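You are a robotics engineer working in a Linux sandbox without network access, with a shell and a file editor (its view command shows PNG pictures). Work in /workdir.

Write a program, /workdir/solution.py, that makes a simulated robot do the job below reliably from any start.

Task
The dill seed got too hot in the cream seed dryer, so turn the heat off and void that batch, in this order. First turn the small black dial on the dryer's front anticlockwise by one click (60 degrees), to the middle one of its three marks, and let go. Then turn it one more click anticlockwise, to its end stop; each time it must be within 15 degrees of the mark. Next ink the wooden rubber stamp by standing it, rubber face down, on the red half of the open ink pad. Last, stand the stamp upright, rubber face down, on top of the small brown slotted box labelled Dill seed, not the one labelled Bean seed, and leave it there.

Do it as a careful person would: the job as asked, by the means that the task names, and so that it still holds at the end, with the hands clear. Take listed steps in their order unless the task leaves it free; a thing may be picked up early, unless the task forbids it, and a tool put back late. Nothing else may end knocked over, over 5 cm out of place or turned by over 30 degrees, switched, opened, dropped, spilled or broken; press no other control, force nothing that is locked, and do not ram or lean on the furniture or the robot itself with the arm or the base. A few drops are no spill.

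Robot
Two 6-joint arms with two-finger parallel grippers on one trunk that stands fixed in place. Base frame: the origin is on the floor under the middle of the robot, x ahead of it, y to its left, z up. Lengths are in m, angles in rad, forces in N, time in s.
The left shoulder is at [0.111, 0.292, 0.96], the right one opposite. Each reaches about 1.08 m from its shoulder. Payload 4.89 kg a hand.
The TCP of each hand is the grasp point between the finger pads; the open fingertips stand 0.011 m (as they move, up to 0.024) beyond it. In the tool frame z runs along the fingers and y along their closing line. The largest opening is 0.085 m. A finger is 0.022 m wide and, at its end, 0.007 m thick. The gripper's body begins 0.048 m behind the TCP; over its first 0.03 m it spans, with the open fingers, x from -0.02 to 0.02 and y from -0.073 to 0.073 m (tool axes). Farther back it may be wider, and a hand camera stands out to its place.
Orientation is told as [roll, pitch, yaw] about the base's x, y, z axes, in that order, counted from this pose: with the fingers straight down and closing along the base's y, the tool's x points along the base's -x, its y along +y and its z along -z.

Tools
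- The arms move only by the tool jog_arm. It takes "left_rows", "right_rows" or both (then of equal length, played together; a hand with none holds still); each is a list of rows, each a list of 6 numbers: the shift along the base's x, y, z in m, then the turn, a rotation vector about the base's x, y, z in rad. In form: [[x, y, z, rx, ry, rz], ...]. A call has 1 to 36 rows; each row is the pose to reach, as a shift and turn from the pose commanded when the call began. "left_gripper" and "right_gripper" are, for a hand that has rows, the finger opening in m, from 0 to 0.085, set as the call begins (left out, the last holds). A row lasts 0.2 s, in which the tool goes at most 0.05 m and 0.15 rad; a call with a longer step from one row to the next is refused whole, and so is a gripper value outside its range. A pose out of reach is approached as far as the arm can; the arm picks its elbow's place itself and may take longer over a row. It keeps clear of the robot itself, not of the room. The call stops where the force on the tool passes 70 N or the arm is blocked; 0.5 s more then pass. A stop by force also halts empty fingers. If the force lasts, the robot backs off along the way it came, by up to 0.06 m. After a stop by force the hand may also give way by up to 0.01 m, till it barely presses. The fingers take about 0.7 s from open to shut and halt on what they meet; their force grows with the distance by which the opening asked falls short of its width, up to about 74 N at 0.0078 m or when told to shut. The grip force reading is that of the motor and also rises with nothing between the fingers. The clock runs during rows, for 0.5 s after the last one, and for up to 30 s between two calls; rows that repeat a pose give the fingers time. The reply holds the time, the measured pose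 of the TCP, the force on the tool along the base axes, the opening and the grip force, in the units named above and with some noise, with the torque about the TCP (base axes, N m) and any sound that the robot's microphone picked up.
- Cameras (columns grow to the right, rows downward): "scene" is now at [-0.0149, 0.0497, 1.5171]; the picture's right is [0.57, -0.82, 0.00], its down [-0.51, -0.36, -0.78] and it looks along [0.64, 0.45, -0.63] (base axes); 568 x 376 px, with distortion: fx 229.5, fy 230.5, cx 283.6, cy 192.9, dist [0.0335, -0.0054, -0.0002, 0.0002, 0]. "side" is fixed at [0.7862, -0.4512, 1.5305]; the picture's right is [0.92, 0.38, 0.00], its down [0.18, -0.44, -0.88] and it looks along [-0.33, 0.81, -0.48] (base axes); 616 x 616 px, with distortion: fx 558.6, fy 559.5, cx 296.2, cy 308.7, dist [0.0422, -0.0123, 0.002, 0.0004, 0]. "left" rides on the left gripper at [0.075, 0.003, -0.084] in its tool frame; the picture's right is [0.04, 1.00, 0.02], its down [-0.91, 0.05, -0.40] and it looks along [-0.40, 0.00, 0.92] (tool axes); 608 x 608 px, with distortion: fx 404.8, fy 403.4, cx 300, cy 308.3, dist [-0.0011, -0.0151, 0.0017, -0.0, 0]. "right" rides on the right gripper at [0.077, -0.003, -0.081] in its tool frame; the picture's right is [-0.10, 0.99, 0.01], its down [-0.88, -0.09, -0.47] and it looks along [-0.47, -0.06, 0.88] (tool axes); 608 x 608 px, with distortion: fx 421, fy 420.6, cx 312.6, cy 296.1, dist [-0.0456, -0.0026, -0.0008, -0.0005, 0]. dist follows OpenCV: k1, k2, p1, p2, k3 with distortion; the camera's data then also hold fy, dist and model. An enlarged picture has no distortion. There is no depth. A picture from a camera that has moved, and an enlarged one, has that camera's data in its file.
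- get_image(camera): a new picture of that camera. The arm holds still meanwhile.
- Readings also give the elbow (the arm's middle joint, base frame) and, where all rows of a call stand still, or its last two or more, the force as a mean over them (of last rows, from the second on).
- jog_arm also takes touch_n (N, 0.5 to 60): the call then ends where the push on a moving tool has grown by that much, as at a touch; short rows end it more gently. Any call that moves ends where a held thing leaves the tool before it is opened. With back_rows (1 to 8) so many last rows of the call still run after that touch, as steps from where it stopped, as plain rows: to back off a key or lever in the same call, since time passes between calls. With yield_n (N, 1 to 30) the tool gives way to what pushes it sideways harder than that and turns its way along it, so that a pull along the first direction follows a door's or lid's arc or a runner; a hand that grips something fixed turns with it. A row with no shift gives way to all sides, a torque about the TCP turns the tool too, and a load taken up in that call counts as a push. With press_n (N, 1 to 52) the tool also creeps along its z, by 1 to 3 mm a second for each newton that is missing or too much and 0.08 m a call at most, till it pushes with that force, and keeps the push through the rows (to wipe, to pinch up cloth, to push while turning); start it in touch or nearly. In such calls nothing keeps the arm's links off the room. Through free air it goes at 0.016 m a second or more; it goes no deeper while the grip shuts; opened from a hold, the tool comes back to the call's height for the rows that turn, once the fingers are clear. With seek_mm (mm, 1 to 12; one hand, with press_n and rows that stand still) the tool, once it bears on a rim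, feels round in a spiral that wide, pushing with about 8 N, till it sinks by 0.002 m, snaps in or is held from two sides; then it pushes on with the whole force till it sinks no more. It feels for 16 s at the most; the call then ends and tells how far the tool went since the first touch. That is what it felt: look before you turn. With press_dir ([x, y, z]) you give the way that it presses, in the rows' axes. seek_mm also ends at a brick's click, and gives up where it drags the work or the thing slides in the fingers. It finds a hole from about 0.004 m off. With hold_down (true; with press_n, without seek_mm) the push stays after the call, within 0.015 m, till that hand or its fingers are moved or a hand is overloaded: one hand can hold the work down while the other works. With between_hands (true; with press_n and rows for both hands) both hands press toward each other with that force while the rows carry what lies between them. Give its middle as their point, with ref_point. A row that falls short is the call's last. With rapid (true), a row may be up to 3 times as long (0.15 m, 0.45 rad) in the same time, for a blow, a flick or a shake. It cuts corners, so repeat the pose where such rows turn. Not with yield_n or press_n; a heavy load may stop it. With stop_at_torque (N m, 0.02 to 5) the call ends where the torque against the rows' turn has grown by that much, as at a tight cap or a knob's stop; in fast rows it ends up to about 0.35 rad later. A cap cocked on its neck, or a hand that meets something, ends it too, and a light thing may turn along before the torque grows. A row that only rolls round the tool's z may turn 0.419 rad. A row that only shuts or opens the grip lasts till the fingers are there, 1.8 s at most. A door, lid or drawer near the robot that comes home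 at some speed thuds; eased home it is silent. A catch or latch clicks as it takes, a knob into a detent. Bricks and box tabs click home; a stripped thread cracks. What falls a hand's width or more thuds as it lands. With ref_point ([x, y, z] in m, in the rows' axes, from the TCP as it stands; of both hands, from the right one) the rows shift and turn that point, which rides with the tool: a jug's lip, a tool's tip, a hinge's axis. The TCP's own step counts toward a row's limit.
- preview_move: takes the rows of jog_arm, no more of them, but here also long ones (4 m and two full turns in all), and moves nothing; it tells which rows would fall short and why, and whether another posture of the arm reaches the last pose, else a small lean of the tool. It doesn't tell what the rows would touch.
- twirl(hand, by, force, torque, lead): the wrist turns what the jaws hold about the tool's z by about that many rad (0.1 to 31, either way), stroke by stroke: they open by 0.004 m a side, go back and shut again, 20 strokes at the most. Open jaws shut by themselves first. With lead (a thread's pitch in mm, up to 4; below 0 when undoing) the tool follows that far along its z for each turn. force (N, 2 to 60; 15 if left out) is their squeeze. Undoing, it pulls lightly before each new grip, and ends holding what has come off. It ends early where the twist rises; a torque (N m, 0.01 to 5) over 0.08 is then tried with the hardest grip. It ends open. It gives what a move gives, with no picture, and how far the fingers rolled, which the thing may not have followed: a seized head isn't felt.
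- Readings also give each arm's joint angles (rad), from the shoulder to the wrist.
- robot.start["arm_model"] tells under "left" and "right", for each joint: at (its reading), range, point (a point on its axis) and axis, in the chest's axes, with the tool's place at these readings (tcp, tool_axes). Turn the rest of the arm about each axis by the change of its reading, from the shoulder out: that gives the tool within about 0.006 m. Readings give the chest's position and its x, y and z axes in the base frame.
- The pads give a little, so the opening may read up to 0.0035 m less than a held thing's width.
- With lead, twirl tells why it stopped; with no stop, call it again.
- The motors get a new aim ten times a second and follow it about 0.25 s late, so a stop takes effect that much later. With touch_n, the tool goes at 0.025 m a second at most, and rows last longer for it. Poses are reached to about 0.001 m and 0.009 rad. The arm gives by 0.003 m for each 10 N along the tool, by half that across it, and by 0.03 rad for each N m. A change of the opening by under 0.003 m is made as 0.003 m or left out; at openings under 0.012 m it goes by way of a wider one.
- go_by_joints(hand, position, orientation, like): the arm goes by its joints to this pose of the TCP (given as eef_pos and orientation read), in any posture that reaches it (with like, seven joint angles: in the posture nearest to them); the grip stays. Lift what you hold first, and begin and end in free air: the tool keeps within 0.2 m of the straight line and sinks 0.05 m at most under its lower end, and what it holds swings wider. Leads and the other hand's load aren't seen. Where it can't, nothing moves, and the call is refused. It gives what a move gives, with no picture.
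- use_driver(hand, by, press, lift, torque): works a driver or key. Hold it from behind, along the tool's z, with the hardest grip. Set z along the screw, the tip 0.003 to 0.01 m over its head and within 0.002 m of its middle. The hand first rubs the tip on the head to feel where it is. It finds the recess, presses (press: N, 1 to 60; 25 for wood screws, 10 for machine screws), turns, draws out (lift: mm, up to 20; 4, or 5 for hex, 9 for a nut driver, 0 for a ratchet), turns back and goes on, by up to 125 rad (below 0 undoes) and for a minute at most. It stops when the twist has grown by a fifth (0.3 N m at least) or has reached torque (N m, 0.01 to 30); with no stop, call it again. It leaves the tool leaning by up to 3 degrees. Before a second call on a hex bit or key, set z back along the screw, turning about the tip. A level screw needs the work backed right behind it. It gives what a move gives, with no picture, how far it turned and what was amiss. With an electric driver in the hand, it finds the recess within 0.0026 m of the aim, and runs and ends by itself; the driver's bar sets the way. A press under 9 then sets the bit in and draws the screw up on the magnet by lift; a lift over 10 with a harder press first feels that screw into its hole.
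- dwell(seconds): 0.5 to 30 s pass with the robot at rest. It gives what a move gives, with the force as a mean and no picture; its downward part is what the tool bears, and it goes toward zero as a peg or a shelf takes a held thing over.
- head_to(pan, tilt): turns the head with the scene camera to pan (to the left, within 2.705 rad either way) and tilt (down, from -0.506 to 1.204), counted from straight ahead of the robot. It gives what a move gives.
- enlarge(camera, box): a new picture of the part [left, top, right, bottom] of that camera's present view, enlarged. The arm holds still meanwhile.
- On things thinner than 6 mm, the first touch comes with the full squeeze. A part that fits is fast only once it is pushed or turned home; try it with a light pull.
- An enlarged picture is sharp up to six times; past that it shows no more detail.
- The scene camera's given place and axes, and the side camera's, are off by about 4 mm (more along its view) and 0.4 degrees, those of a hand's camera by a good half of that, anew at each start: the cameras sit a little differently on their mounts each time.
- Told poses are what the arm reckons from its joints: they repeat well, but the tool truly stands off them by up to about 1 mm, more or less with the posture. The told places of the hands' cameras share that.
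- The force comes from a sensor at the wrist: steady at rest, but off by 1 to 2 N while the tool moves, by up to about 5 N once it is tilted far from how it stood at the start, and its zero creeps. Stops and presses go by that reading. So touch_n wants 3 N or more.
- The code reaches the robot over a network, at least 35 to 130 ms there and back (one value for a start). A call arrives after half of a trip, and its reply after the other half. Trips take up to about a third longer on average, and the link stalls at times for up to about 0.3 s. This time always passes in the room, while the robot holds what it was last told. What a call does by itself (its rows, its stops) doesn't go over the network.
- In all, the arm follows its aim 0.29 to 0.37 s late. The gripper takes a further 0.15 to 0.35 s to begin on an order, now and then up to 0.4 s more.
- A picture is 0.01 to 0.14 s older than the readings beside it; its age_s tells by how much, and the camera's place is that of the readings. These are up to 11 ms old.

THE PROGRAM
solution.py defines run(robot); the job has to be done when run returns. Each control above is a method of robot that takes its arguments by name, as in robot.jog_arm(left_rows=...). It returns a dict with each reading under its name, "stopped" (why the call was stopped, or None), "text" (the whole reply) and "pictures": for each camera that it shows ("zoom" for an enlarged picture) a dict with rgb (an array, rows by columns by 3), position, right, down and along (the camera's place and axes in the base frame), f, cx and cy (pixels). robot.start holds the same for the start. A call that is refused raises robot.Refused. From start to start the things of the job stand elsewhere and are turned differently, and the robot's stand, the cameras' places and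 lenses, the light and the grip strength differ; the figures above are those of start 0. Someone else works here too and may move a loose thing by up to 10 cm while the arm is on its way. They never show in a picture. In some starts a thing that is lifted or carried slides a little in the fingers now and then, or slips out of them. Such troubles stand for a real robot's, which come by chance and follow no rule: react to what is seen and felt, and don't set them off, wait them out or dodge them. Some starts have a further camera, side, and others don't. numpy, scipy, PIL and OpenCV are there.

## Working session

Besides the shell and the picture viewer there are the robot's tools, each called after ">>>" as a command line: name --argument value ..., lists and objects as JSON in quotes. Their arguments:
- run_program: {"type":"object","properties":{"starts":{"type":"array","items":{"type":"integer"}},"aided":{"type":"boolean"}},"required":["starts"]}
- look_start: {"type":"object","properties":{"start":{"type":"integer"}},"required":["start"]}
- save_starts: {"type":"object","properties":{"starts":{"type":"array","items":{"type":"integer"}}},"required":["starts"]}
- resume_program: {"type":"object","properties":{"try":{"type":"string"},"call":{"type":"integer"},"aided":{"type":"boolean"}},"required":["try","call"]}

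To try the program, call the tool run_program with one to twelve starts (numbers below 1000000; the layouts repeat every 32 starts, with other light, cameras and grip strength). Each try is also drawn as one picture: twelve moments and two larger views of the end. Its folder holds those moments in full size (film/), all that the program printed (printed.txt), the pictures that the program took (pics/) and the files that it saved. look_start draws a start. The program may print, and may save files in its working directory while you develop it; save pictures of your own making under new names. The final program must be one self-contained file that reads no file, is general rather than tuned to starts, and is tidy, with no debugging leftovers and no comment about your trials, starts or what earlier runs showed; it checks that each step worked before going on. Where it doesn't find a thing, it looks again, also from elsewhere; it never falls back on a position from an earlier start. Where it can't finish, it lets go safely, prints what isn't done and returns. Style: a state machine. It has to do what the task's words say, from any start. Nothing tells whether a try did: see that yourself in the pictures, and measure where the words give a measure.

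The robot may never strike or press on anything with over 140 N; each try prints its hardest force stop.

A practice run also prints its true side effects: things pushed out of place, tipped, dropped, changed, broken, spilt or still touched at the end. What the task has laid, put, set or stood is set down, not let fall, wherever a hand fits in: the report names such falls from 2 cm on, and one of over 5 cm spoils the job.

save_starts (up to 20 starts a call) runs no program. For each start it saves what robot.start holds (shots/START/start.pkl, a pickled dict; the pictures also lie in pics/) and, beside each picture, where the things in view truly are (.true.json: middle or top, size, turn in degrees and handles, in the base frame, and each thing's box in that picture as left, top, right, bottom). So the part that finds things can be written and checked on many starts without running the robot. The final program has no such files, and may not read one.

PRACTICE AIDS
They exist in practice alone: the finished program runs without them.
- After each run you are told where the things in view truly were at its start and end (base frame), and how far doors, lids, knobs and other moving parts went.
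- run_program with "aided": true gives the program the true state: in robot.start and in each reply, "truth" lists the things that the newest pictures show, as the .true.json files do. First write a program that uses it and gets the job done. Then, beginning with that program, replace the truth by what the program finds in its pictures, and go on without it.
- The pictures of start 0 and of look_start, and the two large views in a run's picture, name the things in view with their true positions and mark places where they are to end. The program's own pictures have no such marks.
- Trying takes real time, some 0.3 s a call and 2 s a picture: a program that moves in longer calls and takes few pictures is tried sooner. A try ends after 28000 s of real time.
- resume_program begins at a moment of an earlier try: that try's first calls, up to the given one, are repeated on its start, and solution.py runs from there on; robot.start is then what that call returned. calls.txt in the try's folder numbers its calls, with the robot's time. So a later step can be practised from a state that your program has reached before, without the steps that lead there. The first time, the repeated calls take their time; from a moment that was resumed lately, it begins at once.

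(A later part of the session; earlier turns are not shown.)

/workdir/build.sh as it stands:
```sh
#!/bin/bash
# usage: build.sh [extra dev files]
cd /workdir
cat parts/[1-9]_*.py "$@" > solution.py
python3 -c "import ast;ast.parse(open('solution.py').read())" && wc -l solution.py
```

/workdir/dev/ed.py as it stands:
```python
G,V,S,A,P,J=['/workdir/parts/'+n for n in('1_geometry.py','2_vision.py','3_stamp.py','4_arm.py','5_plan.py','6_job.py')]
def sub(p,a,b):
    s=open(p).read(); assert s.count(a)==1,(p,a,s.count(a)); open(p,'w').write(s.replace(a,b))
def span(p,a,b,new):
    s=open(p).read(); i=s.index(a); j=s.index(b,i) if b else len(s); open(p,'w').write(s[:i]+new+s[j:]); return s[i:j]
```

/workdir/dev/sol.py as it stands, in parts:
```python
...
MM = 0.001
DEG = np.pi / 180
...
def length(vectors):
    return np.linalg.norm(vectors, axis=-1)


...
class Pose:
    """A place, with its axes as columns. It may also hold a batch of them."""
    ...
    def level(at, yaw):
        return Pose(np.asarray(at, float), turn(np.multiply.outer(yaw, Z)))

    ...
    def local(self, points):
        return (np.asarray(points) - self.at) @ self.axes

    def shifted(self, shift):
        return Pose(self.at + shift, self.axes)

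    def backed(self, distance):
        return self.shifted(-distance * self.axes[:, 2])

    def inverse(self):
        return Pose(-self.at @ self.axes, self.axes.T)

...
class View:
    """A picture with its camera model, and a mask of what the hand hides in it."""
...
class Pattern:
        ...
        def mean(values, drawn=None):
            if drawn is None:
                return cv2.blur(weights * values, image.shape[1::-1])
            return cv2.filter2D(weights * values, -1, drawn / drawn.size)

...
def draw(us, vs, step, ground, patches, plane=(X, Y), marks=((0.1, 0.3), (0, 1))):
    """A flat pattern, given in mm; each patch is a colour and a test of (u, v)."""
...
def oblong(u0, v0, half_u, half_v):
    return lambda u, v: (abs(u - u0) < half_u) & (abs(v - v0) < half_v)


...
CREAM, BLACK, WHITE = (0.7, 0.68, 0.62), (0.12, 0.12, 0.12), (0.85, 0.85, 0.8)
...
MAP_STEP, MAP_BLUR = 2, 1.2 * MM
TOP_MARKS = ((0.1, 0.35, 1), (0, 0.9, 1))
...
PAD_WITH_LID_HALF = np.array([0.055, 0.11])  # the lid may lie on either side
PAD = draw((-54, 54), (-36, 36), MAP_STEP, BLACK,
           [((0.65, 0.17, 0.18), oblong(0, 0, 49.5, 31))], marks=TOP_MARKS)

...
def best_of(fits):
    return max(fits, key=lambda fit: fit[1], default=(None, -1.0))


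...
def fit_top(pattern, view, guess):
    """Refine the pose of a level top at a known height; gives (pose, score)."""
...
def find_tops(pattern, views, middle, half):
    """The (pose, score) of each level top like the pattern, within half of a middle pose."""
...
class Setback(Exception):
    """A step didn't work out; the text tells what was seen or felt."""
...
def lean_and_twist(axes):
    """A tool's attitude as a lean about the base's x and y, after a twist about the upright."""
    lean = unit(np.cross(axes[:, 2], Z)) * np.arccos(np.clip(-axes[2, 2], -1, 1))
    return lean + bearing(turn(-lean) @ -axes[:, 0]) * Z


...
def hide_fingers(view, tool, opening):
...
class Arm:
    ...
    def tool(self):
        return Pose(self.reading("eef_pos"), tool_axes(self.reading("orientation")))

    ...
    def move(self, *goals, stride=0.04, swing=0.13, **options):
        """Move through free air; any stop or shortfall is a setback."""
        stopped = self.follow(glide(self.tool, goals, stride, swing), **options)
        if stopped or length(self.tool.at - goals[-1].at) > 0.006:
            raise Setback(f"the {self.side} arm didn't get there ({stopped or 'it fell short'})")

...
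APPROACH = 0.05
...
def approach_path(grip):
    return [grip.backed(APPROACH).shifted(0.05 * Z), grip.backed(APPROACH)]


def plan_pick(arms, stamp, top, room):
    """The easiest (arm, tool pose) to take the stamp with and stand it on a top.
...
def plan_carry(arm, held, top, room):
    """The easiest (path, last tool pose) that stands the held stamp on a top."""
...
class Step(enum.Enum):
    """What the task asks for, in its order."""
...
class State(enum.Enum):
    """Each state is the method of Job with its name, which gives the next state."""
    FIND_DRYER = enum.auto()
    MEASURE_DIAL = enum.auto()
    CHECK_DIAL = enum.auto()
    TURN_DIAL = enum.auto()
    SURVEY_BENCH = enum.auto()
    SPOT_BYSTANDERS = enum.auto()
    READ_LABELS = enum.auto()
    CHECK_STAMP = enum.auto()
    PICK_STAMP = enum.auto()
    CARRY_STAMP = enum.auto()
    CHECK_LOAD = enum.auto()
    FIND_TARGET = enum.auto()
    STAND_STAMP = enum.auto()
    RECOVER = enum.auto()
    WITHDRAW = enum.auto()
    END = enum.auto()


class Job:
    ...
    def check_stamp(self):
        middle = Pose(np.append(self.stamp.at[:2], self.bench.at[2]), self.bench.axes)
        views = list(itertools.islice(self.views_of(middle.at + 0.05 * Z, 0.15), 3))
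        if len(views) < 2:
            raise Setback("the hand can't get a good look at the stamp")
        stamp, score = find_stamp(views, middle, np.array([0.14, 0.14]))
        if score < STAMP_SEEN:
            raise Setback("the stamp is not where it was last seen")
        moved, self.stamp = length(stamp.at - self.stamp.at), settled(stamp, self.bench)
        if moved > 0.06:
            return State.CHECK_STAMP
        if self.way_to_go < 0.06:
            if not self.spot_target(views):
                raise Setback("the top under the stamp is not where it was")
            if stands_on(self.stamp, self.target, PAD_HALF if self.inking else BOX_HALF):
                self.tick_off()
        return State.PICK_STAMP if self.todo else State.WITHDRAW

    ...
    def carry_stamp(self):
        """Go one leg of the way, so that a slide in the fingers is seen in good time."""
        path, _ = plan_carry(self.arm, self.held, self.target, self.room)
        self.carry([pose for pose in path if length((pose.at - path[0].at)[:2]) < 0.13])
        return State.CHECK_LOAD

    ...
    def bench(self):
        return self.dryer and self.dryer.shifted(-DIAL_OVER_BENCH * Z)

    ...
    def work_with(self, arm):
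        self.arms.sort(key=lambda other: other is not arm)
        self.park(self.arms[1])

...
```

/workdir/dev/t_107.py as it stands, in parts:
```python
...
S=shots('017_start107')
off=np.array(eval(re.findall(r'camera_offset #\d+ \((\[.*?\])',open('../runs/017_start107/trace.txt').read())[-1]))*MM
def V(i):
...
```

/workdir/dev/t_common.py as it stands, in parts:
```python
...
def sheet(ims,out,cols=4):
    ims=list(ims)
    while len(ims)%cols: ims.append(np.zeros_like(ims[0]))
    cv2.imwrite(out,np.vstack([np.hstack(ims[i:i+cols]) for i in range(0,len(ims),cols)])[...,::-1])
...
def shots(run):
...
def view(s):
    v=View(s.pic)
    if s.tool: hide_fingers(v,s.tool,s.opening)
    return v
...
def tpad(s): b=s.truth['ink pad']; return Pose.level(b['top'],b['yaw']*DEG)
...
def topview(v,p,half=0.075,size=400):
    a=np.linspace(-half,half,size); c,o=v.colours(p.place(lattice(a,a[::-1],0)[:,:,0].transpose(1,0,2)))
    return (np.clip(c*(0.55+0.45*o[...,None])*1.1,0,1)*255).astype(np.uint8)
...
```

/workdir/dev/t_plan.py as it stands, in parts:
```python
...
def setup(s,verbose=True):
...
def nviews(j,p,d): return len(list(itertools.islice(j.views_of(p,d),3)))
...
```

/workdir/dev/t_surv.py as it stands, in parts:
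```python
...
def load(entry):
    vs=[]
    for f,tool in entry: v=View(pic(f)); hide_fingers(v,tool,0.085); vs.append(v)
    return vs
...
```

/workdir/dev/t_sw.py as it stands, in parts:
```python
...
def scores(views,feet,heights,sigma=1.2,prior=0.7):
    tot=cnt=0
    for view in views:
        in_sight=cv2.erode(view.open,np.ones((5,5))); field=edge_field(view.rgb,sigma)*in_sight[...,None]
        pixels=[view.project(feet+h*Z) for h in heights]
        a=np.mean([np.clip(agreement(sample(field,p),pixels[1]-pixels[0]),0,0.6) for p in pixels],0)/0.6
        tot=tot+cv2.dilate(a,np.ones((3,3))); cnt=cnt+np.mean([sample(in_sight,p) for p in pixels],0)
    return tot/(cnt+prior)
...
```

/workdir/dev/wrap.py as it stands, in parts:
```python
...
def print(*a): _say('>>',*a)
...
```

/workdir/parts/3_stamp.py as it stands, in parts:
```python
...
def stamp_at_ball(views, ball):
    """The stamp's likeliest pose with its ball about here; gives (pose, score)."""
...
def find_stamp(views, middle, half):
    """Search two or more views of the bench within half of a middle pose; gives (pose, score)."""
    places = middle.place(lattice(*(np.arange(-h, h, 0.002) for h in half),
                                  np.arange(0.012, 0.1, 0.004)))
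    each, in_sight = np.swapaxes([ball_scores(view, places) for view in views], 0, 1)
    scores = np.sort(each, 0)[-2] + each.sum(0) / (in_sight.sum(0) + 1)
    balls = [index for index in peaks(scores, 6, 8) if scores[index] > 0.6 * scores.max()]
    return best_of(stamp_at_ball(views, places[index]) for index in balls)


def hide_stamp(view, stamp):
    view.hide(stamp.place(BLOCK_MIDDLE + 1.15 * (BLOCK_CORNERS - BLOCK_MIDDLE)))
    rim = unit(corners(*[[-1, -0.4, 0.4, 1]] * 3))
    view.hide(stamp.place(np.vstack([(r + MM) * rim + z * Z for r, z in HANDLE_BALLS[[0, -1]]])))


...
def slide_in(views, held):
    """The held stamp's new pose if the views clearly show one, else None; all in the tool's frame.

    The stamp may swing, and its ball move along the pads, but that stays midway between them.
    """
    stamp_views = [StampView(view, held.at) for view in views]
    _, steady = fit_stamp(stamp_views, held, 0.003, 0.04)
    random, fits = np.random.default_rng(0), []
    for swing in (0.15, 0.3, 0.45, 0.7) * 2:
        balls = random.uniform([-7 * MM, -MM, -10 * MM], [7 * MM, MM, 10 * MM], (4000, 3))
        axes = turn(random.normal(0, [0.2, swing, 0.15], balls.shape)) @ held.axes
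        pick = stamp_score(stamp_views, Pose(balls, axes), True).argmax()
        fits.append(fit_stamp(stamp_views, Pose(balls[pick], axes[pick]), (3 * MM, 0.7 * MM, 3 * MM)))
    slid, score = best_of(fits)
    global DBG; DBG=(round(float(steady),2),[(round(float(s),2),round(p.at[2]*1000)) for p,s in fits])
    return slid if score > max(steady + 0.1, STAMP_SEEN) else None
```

View /tmp/a.png

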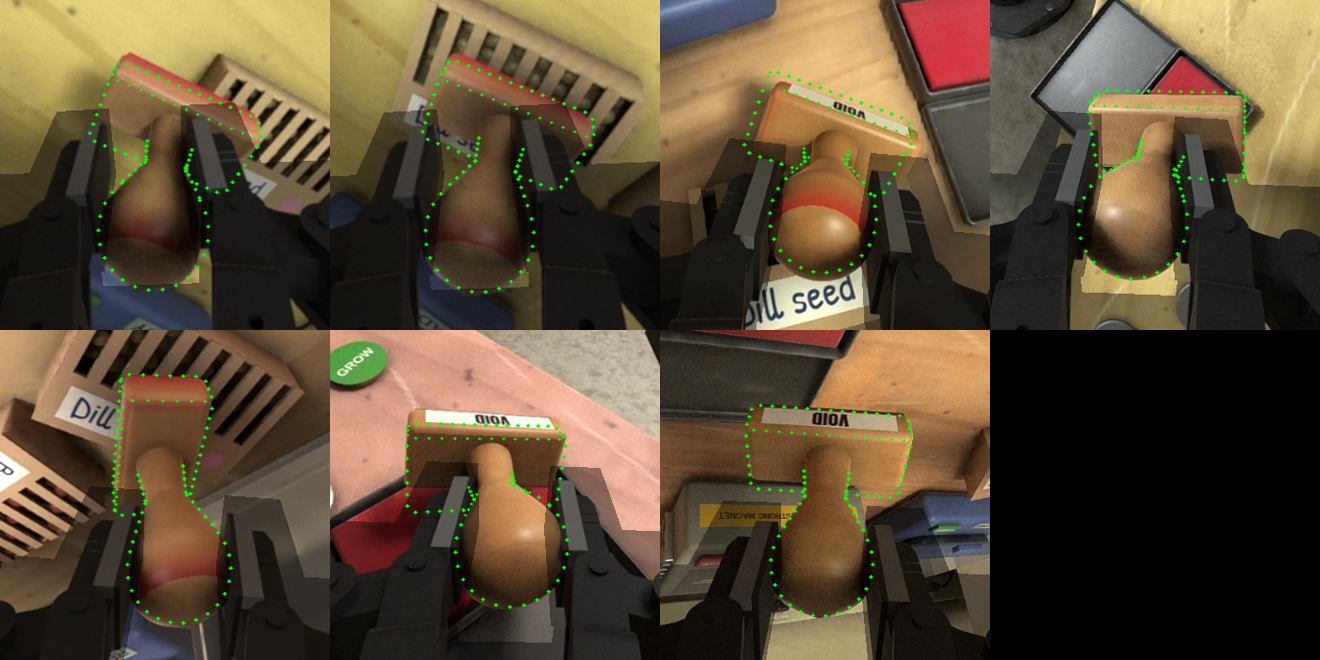

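```bash
cd /workdir/dev; python3 - <<'E'
from ed import *
sub(S,'[7 * MM, MM, 10 * MM]','[7 * MM, MM, 13 * MM]')
sub(S,'scores[index] > 0.6 * scores.max()','scores[index] > 0.45 * scores.max()')
sub(J,'''        stamp, score = find_stamp(views, middle, np.array([0.14, 0.14]))
''','''        stamp, score = best_of([stamp_at_ball(views, self.stamp.at),
                                find_stamp(views, middle, np.array([0.14, 0.14]))])
''')
E
OMP_NUM_THREADS=1 python3 t_slide2.py | cut -c1-110
python3 - <<'E'
import json,glob,collections
d=collections.defaultdict(list)
for s in range(32):
    seen={}
    for f in glob.glob(f'/workdir/shots/{s}/pics/*.true.json'):
        for t in json.load(open(f))['things']: seen[t['name']]=t
    for n in('rubber stamp','ink pad','seed drying box'):
        if n in seen: d[n].append(tuple(round(x*1000) for x in seen[n]['size']))
for n,v in d.items(): print(n,collections.Counter(v))
E
```

```text
017_start107 held [0.1 0.  8.5] [ 0.  -0.2]
    [91] steady | true - 2.9s (0.61, [(0.62, 7), (0.43, 12), (0.43, 10), (0.62, 7), (0.61, 7), (0.62, 7), (0.4
    [93] [-7.8  1.2 -7.6] [-1.8 -9.6] | true - 2.8s (0.22, [(0.47, -8), (0.43, -7), (0.45, -9), (0.45, -6), (0
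    [93, 95] [-7.4  0.4 -9.2] [ -1.9 -10.9] | true - 5.8s (0.22, [(0.51, -8), (0.49, -8), (0.49, -9), (0.52, -
    [93, 95, 97] [-7.1  1.3 -8.8] [-1.5 -9.7] | true - 8.7s (0.25, [(0.54, -9), (0.5, -9), (0.46, -9), (0.53, 
    [99] [-8.1  0.3 -6.8] [ -0.1 -11.9] | true - 2.9s (0.17, [(0.4, -7), (0.41, -8), (0.39, -8), (0.42, -7), (
    [100] [-7.3  0.8 -7.7] [ 7.3 -3.4] | true - 3.0s (0.18, [(0.41, -7), (0.43, -8), (0.4, -7), (0.41, -7), (0
    [103] [-7.8  1.  -7.8] [ -3.7 -11.5] | true - 2.9s (0.22, [(0.45, -8), (0.44, -8), (0.44, -7), (0.45, -7),
009_start71 held [0.2 0.  9.1] [0.  0.2]
    [72] steady | true - 2.9s (0.49, [(0.51, 9), (0.52, 9), (0.52, 6), (0.52, 7), (0.52, 8), (0.48, 9), (0.48,
    [74] steady | true - 2.8s (0.56, [(0.47, 4), (0.55, 9), (0.56, 10), (0.51, 8), (0.52, 7), (0.57, 9), (0.53
    [77] steady | true - 2.7s (0.51, [(0.52, 7), (0.53, 12), (0.48, 3), (0.56, 12), (0.51, 9), (0.54, 11), (0.
    [80] steady | true - 2.8s (0.52, [(0.57, 6), (0.54, 9), (0.5, 15), (0.52, 9), (0.52, 10), (0.53, 9), (0.52
    [83] steady | true - 2.9s (0.52, [(0.54, 6), (0.57, 6), (0.51, 8), (0.48, 9), (0.49, 9), (0.51, 8), (0.51,
    [77, 80] [ 0.4 -0.9  6.3] [12.9 -7.9] | true - 5.7s (0.37, [(0.49, 6), (0.46, 13), (0.48, 9), (0.5, 6), (0
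    [83, 74] steady | true - 5.6s (0.49, [(0.54, 6), (0.52, 10), (0.51, 9), (0.47, 9), (0.53, 7), (0.52, 11), 
    [77, 80, 83] steady | true - 8.5s (0.44, [(0.54, 6), (0.5, 9), (0.51, 9), (0.53, 7), (0.5, 9), (0.51, 8), 
008_start47 held [-2.1  0.   1.8] [ 0.  -0.2]
    [52] [-3.1  0.3 -4.6] [  1.9 -13.5] | true [-2.7 -0.9 -7.9] [ -0.1 -13.1] 2.8s (0.38, [(0.55, -4), (0.55, 
    [54] [-0.7  0.3 -7.4] [  3.1 -13.3] | true [-2.7 -0.3 -7.6] [ -0.3 -13.2] 2.8s (0.45, [(0.58, -4), (0.69, 
    [54, 58] [-1.1  0.4 -7. ] [  3. -13.] | true [-2.4 -0.6 -7.6] [ -0.9 -13.4] 5.6s (0.44, [(0.72, -6), (0.69
    [54, 58, 62] [-2.5  0.3 -6. ] [  2.5 -13.4] | true [-3.  -0.1 -7.6] [  0.7 -12. ] 8.4s (0.43, [(0.69, -6),
007_start1 held [1.4 0.  6.2] [-14.8   0. ]
    [72] steady | true - 2.9s (0.53, [(0.6, 8), (0.62, 10), (0.62, 12), (0.61, 12), (0.62, 10), (0.61, 10), (0
    [78] [-2.2  0.8 10.8] [-17.9   6.3] | true [1.2 1.3 5. ] [-15.3   5.8] 2.8s (0.43, [(0.5, 10), (0.49, 9), 
    [100] [-3.5 -0.  15. ] [-13.3  10.1] | true [0.7 0.2 4.1] [-15.2   8.7] 2.8s (0.31, [(0.5, 15), (0.46, 9),
    [100, 104] [-3.3 -0.  10.9] [-17.3  10. ] | true [1.2 0.5 4.5] [-16.1  10.3] 5.7s (0.36, [(0.54, 11), (0.5
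    [128] [-3.6 -0.4 11.4] [-18.2  13.7] | true [-1.1  0.4  4.8] [-16.9  14. ] 2.8s (0.3, [(0.48, 8), (0.53, 1
011_start70 held [ 2.3  0.  12.1] [50.4 -1.7]
    [86] [ 5.2  0.9 -5.9] [ 3.1 14.6] | true [ 2.2  0.9 -6.9] [-6.3 14.8] 2.9s (0.23, [(0.37, 9), (0.39, 8), (
    [90] [ 5.2  0.8 -6.1] [ 4.4 13.9] | true [ 2.6  1.  -6.8] [-6.3 14.7] 2.8s (0.24, [(0.38, 8), (0.48, 10), 
    [86, 90] [ 6.2  0.6 -6.9] [ 4.  14.2] | true [ 2.6  1.  -6.8] [-6.3 14.7] 5.6s (0.25, [(0.41, 8), (0.33, 1
011_start64 held [-1.7  0.  11.7] [-50.   -2.2]
    [85] [-2.3 -0.  17.4] [-21.7  -0.5] | true [-1.4 -0.1 12.7] [-23.3  -1.8] 2.9s (0.21, [(0.31, 13), (0.42, 
    [85, 87, 89] [-2.6  0.6 17.7] [-21.7   0.7] | true [-1.6  0.7 13. ] [-22.4  -0.7] 8.9s (0.23, [(0.25, 13),
rubber stamp Counter({(62, 32, 78): 32})
ink pad Counter({(96, 58): 32})
seed drying box Counter({(100, 70, 30): 32})
```

```bash
cd /workdir/dev; python3 - <<'E'
from ed import *
sub(S,'''    global DBG; DBG=(round(float(steady),2),[(round(float(s),2),round(p.at[2]*1000)) for p,s in fits])
''','')
E
cat > t_pad.py <<'E'
from t_common import *
import re,sol
ims=[];DATA=[]
for run in sorted(glob.glob('/workdir/runs/017_*'))+sorted(glob.glob('/workdir/runs/010_*')):
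    tr=open(run+'/trace.txt').read(); S=shots(run)
    offs={}
    for i,o in re.findall(r'camera_offset #(\d+) \((\[.*?\])',tr): offs[S[int(i)].cam]=np.array(eval(o))*MM
    stamp=None;state=None
    for l in tr.split('\n'):
        if l[:1].isupper(): state=l.split()[0]; first=int(l.split()[1][1:])
        m=re.search(r"#(\d+) .*at (\[.*?\]) tilt (\d+) yaw (-?\d+)",l)
        if m: stamp=Pose.level(eval(m[2]),int(m[4])*DEG); stool=S[int(m[1])].tool
        m=re.search(r"find_tops #(\d+) \('pad', \[\((0\.\d+), (\[.*?\])",l)
        if m and '017_' in run:
            i=int(m[1]); ids=[k for k in S if first<k<=i and not S[k].zoom]; vs=[]
            st=stamp if state!='STAND_STAMP' else S[i].tool@(stool.inverse()@stamp)
            for k in ids:
                s=S[k]; v=View(s.pic); v.camera=v.camera.shifted(s.tool.axes@offs[s.cam]); hide_fingers(v,s.tool,s.opening); hide_stamp(v,st); vs.append(v)
            DATA.append((run[-8:],state,vs,np.array(eval(m[3])),float(m[2])))
out=[]
for name,state,vs,at,sc in DATA:
    f=find_tops(PAD,vs,Pose.level(at,0),np.array([.02,.02])) 
    if not f: continue
    p=f[0][0]; out.append((name,state,vs,p))
    if state!='FIND_TARGET':
        v=max(vs,key=lambda v:fit_top(PAD,v,p)[1]); im=topview(v,p,0.07,200); cv2.putText(im,f'{name[-3:]} {state[:5]} {f[0][1]:.2f}',(2,14),0,0.5,(255,255,255),1); ims.append(im)
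pickle.dump(out,open('/tmp/pads.pkl','wb'))
sheet(ims[:30],'/tmp/a.png',6)
E
OMP_NUM_THREADS=1 python3 t_pad.py
```

```text
(no output)
```

View /tmp/a.png

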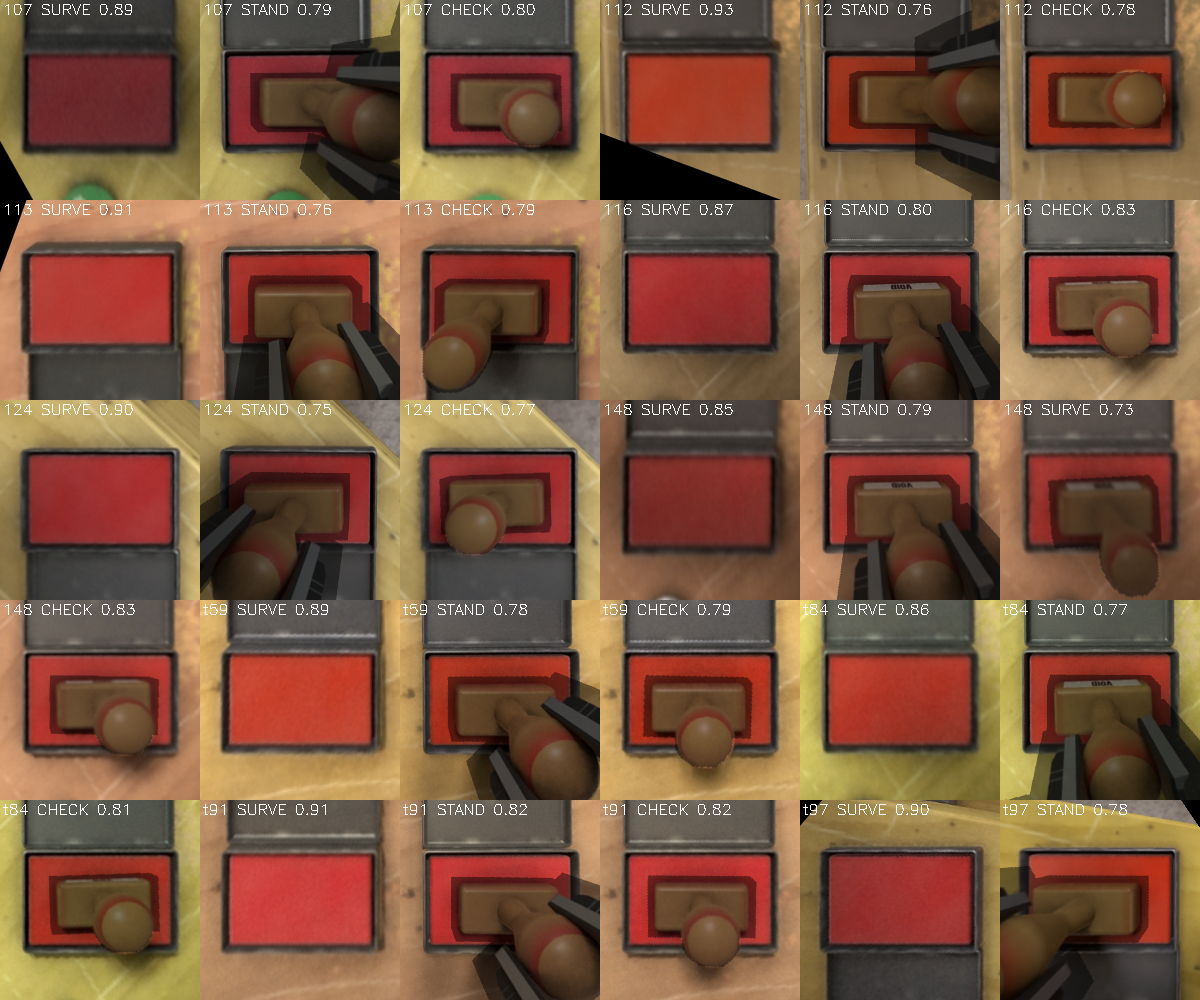

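```bash
cd /workdir/dev; cat > t_pad2.py <<'E'
from t_common import *
import sol
D=pickle.load(open('/tmp/pads.pkl','rb'))
def mk(eu,ev,ru,rv,red=(0.65,0.17,0.18),soft=0):
    ps=[(red,oblong(0,0,ru,rv))]
    if soft: ps=[(tuple((np.array(red)+BLACK)/2),oblong(0,0,ru+soft,rv+soft)),(red,oblong(0,0,ru-soft,rv-soft))]
    return draw((-eu,eu),(-ev,ev),2,BLACK,ps,marks=TOP_MARKS)
np.set_printoptions(precision=3)
for a in [(54,36,49.5,31),(53,34,49.5,31),(53,34,50.5,31.5),(52,33,50,31),(53,34,50,31,(0.65,0.14,0.14)),(52,33,50,31,(0.65,0.14,0.14)),(52,33,50,31,(0.65,0.14,0.14),1),(53,34,50.5,31.5,(0.65,0.14,0.14),1)]:
    P=mk(*a); sc=np.array([max(fit_top(P,v,p)[1] for v in vs) for n,s,vs,p in D])
    print(a,np.sort(sc)[:4],sc.mean().round(3),flush=True)
E
OMP_NUM_THREADS=1 python3 t_pad2.py
```

```text
(54, 36, 49.5, 31) [0.731 0.738 0.752 0.756] 0.819
(53, 34, 49.5, 31) [0.759 0.789 0.799 0.802] 0.858
(53, 34, 50.5, 31.5) [0.761 0.803 0.803 0.806] 0.865
(52, 33, 50, 31) [0.764 0.809 0.814 0.825] 0.874
(53, 34, 50, 31, (0.65, 0.14, 0.14)) [0.75  0.791 0.796 0.806] 0.852
(52, 33, 50, 31, (0.65, 0.14, 0.14)) [0.766 0.802 0.817 0.818] 0.872
(52, 33, 50, 31, (0.65, 0.14, 0.14), 1) [0.763 0.8   0.816 0.816] 0.87
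(53, 34, 50.5, 31.5, (0.65, 0.14, 0.14), 1) [0.774 0.803 0.819 0.82 ] 0.873
```

```bash
cd /workdir/dev; cat > t_pad3.py <<'E'
from t_common import *
import sol,re
sol.TOP_SEEN=0.55
def mk(eu,ev,ru,rv,red=(0.65,0.17,0.18)): return draw((-eu,eu),(-ev,ev),2,BLACK,[(red,oblong(0,0,ru,rv))],marks=TOP_MARKS)
for run in sorted(glob.glob('/workdir/runs/017_*'))+sorted(glob.glob('/workdir/runs/009_*'))+sorted(glob.glob('/workdir/runs/011_*')):
    tr=open(run+'/trace.txt').read(); S=shots(run)
    m=re.search(r"find_tops #(\d+) \('pad', \[\((0\.\d+), (\[.*?\])",tr)
    if not m: continue
    i=int(m[1]); ids=[k for k in S if k<=i and S[k].state=='survey_bench']
    at=np.array(eval(m[3])) if '011_' not in run else tpad(S[i]).at
    vs=[view(S[k]) for k in ids]; mid=Pose.level([*vs[1].camera.at[:2]+0.09*vs[1].camera.axes[:2,1],at[2]],lean_and_twist(S[i].tool.axes)[2])
    print(run[-12:],*[[round(float(s),2) for p,s in find_tops(P,vs,mid,np.array([0.17,0.42]))][:3] for P in (PAD,mk(53,34,50.5,31.5))],flush=True)
E
OMP_NUM_THREADS=1 timeout 570 python3 t_pad3.py
```

```text
017_start107 [0.88] [0.89]
017_start112 [0.93] [0.94]
017_start113 [0.91, 0.55] [0.93]
017_start116 [0.87, 0.58] [0.89, 0.56]
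017_start124 [0.9] [0.93]
017_start148 [0.85] [0.85]
/017_start59 [0.89] [0.92]
/017_start84 [0.86, 0.55] [0.88]
/017_start91 [0.91, 0.59] [0.93, 0.56]
/017_start97 [0.9] [0.94]
009_start105 [0.88] [0.92]
/009_start17 [0.91] [0.93]
/009_start33 [0.91] [0.94]
s/009_start4 [0.87, 0.56] [0.86]
/009_start47 [0.88] [0.92]
/009_start68 [0.88, 0.57, 0.56] [0.87]
/009_start71 [0.9] [0.89]
/009_start77 [0.9] [0.89]
/009_start83 [0.92] [0.97]
/011_start64 [0.92] [0.96]
/011_start67 [0.9] [0.92]
/011_start70 [0.91] [0.91]
/011_start74 [0.91] [0.94]
/011_start78 [0.88] [0.88]
/011_start79 [0.84] [0.88]
```

```bash
cd /workdir/dev; python3 - <<'E'
from ed import *
sub(V,'''PAD = draw((-54, 54), (-36, 36), MAP_STEP, BLACK,
           [((0.65, 0.17, 0.18), oblong(0, 0, 49.5, 31))], marks=TOP_MARKS)''','''PAD = draw((-53, 53), (-34, 34), MAP_STEP, BLACK,
           [((0.65, 0.17, 0.18), oblong(0, 0, 50.5, 31.5))], marks=TOP_MARKS)''')
E
cat > t_mc.py <<'E'
from t_plan import *
rng=np.random.default_rng(int(sys.argv[1]))
def legs(j):
    for a in j.arms: a.look=lambda: 0
    n=nviews(j,j.stamp.at*[1,1,0]+(j.bench.at[2]+0.05)*Z,0.15)
    if n<2: raise Setback('views')
    arm,grip=plan_pick(j.arms,j.stamp,j.target,j.room); j.work_with(arm); arm.move(*approach_path(grip),grip,opening=0.031)
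    j.held=arm.tool.inverse()@j.stamp; xs=[]
    for k in range(12):
        j.carry_stamp(); xs.append(j.bench.local(j.stamp.at)[0])
        if j.way_to_go<0.03: break
    else: raise Setback('legs')
    path,end=plan_carry(arm,j.held,j.target,j.room); arm.move(*path,end,end.backed(APPROACH)); j.stamp=end@j.held; j.held=None
    return k+1,round(min(xs)*1000)
for it in range(int(sys.argv[2])):
    s=int(rng.integers(32)); j=setup(s,False); j.todo=j.todo[2:]
    P=j.bench.local([j.stamp.at,j.tops[Step.INK].at,j.tops[Step.VOID].at])[:,:2]
    while True:
        c=np.array([rng.uniform(-0.14,0.03),rng.uniform(-0.95,-0.1)]); d=length(P-c).min()
        if 0.125<d<0.16 and length(c-[-0.086,-0.325])>0.09 and (c[1]<-0.3 or c[0]<-0.05): break
    j.bystanders=[((*c-[0.048,0.036],0),(*c+[0.048,0.036],0.24))]; t=time.time()
    try:
        n=nviews(j,j.other_boxes[0].at,0.2),nviews(j,j.tops[Step.VOID].at,0.2); out=[]
        for _ in range(2): out.append(legs(j)); j.todo.pop(0)
        m=nviews(j,j.stamp.at*[1,1,0]+(j.bench.at[2]+0.05)*Z,0.15)
        print('ok' if m>1 else 'FEW',s,n,out,m,f'{time.time()-t:.0f}s',flush=True)
    except Setback as e: print('SETBACK',s,(c*1000).round(),(P*1000).round().tolist(),j.todo[0].name,e,f'{time.time()-t:.0f}s',flush=True)
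E
OMP_NUM_THREADS=1 nohup python3 t_mc.py 1 80 > /tmp/mc1.txt 2>&1 &
cd ..; ./build.sh dev/wrap.py
```

```text
1592 solution.py
```

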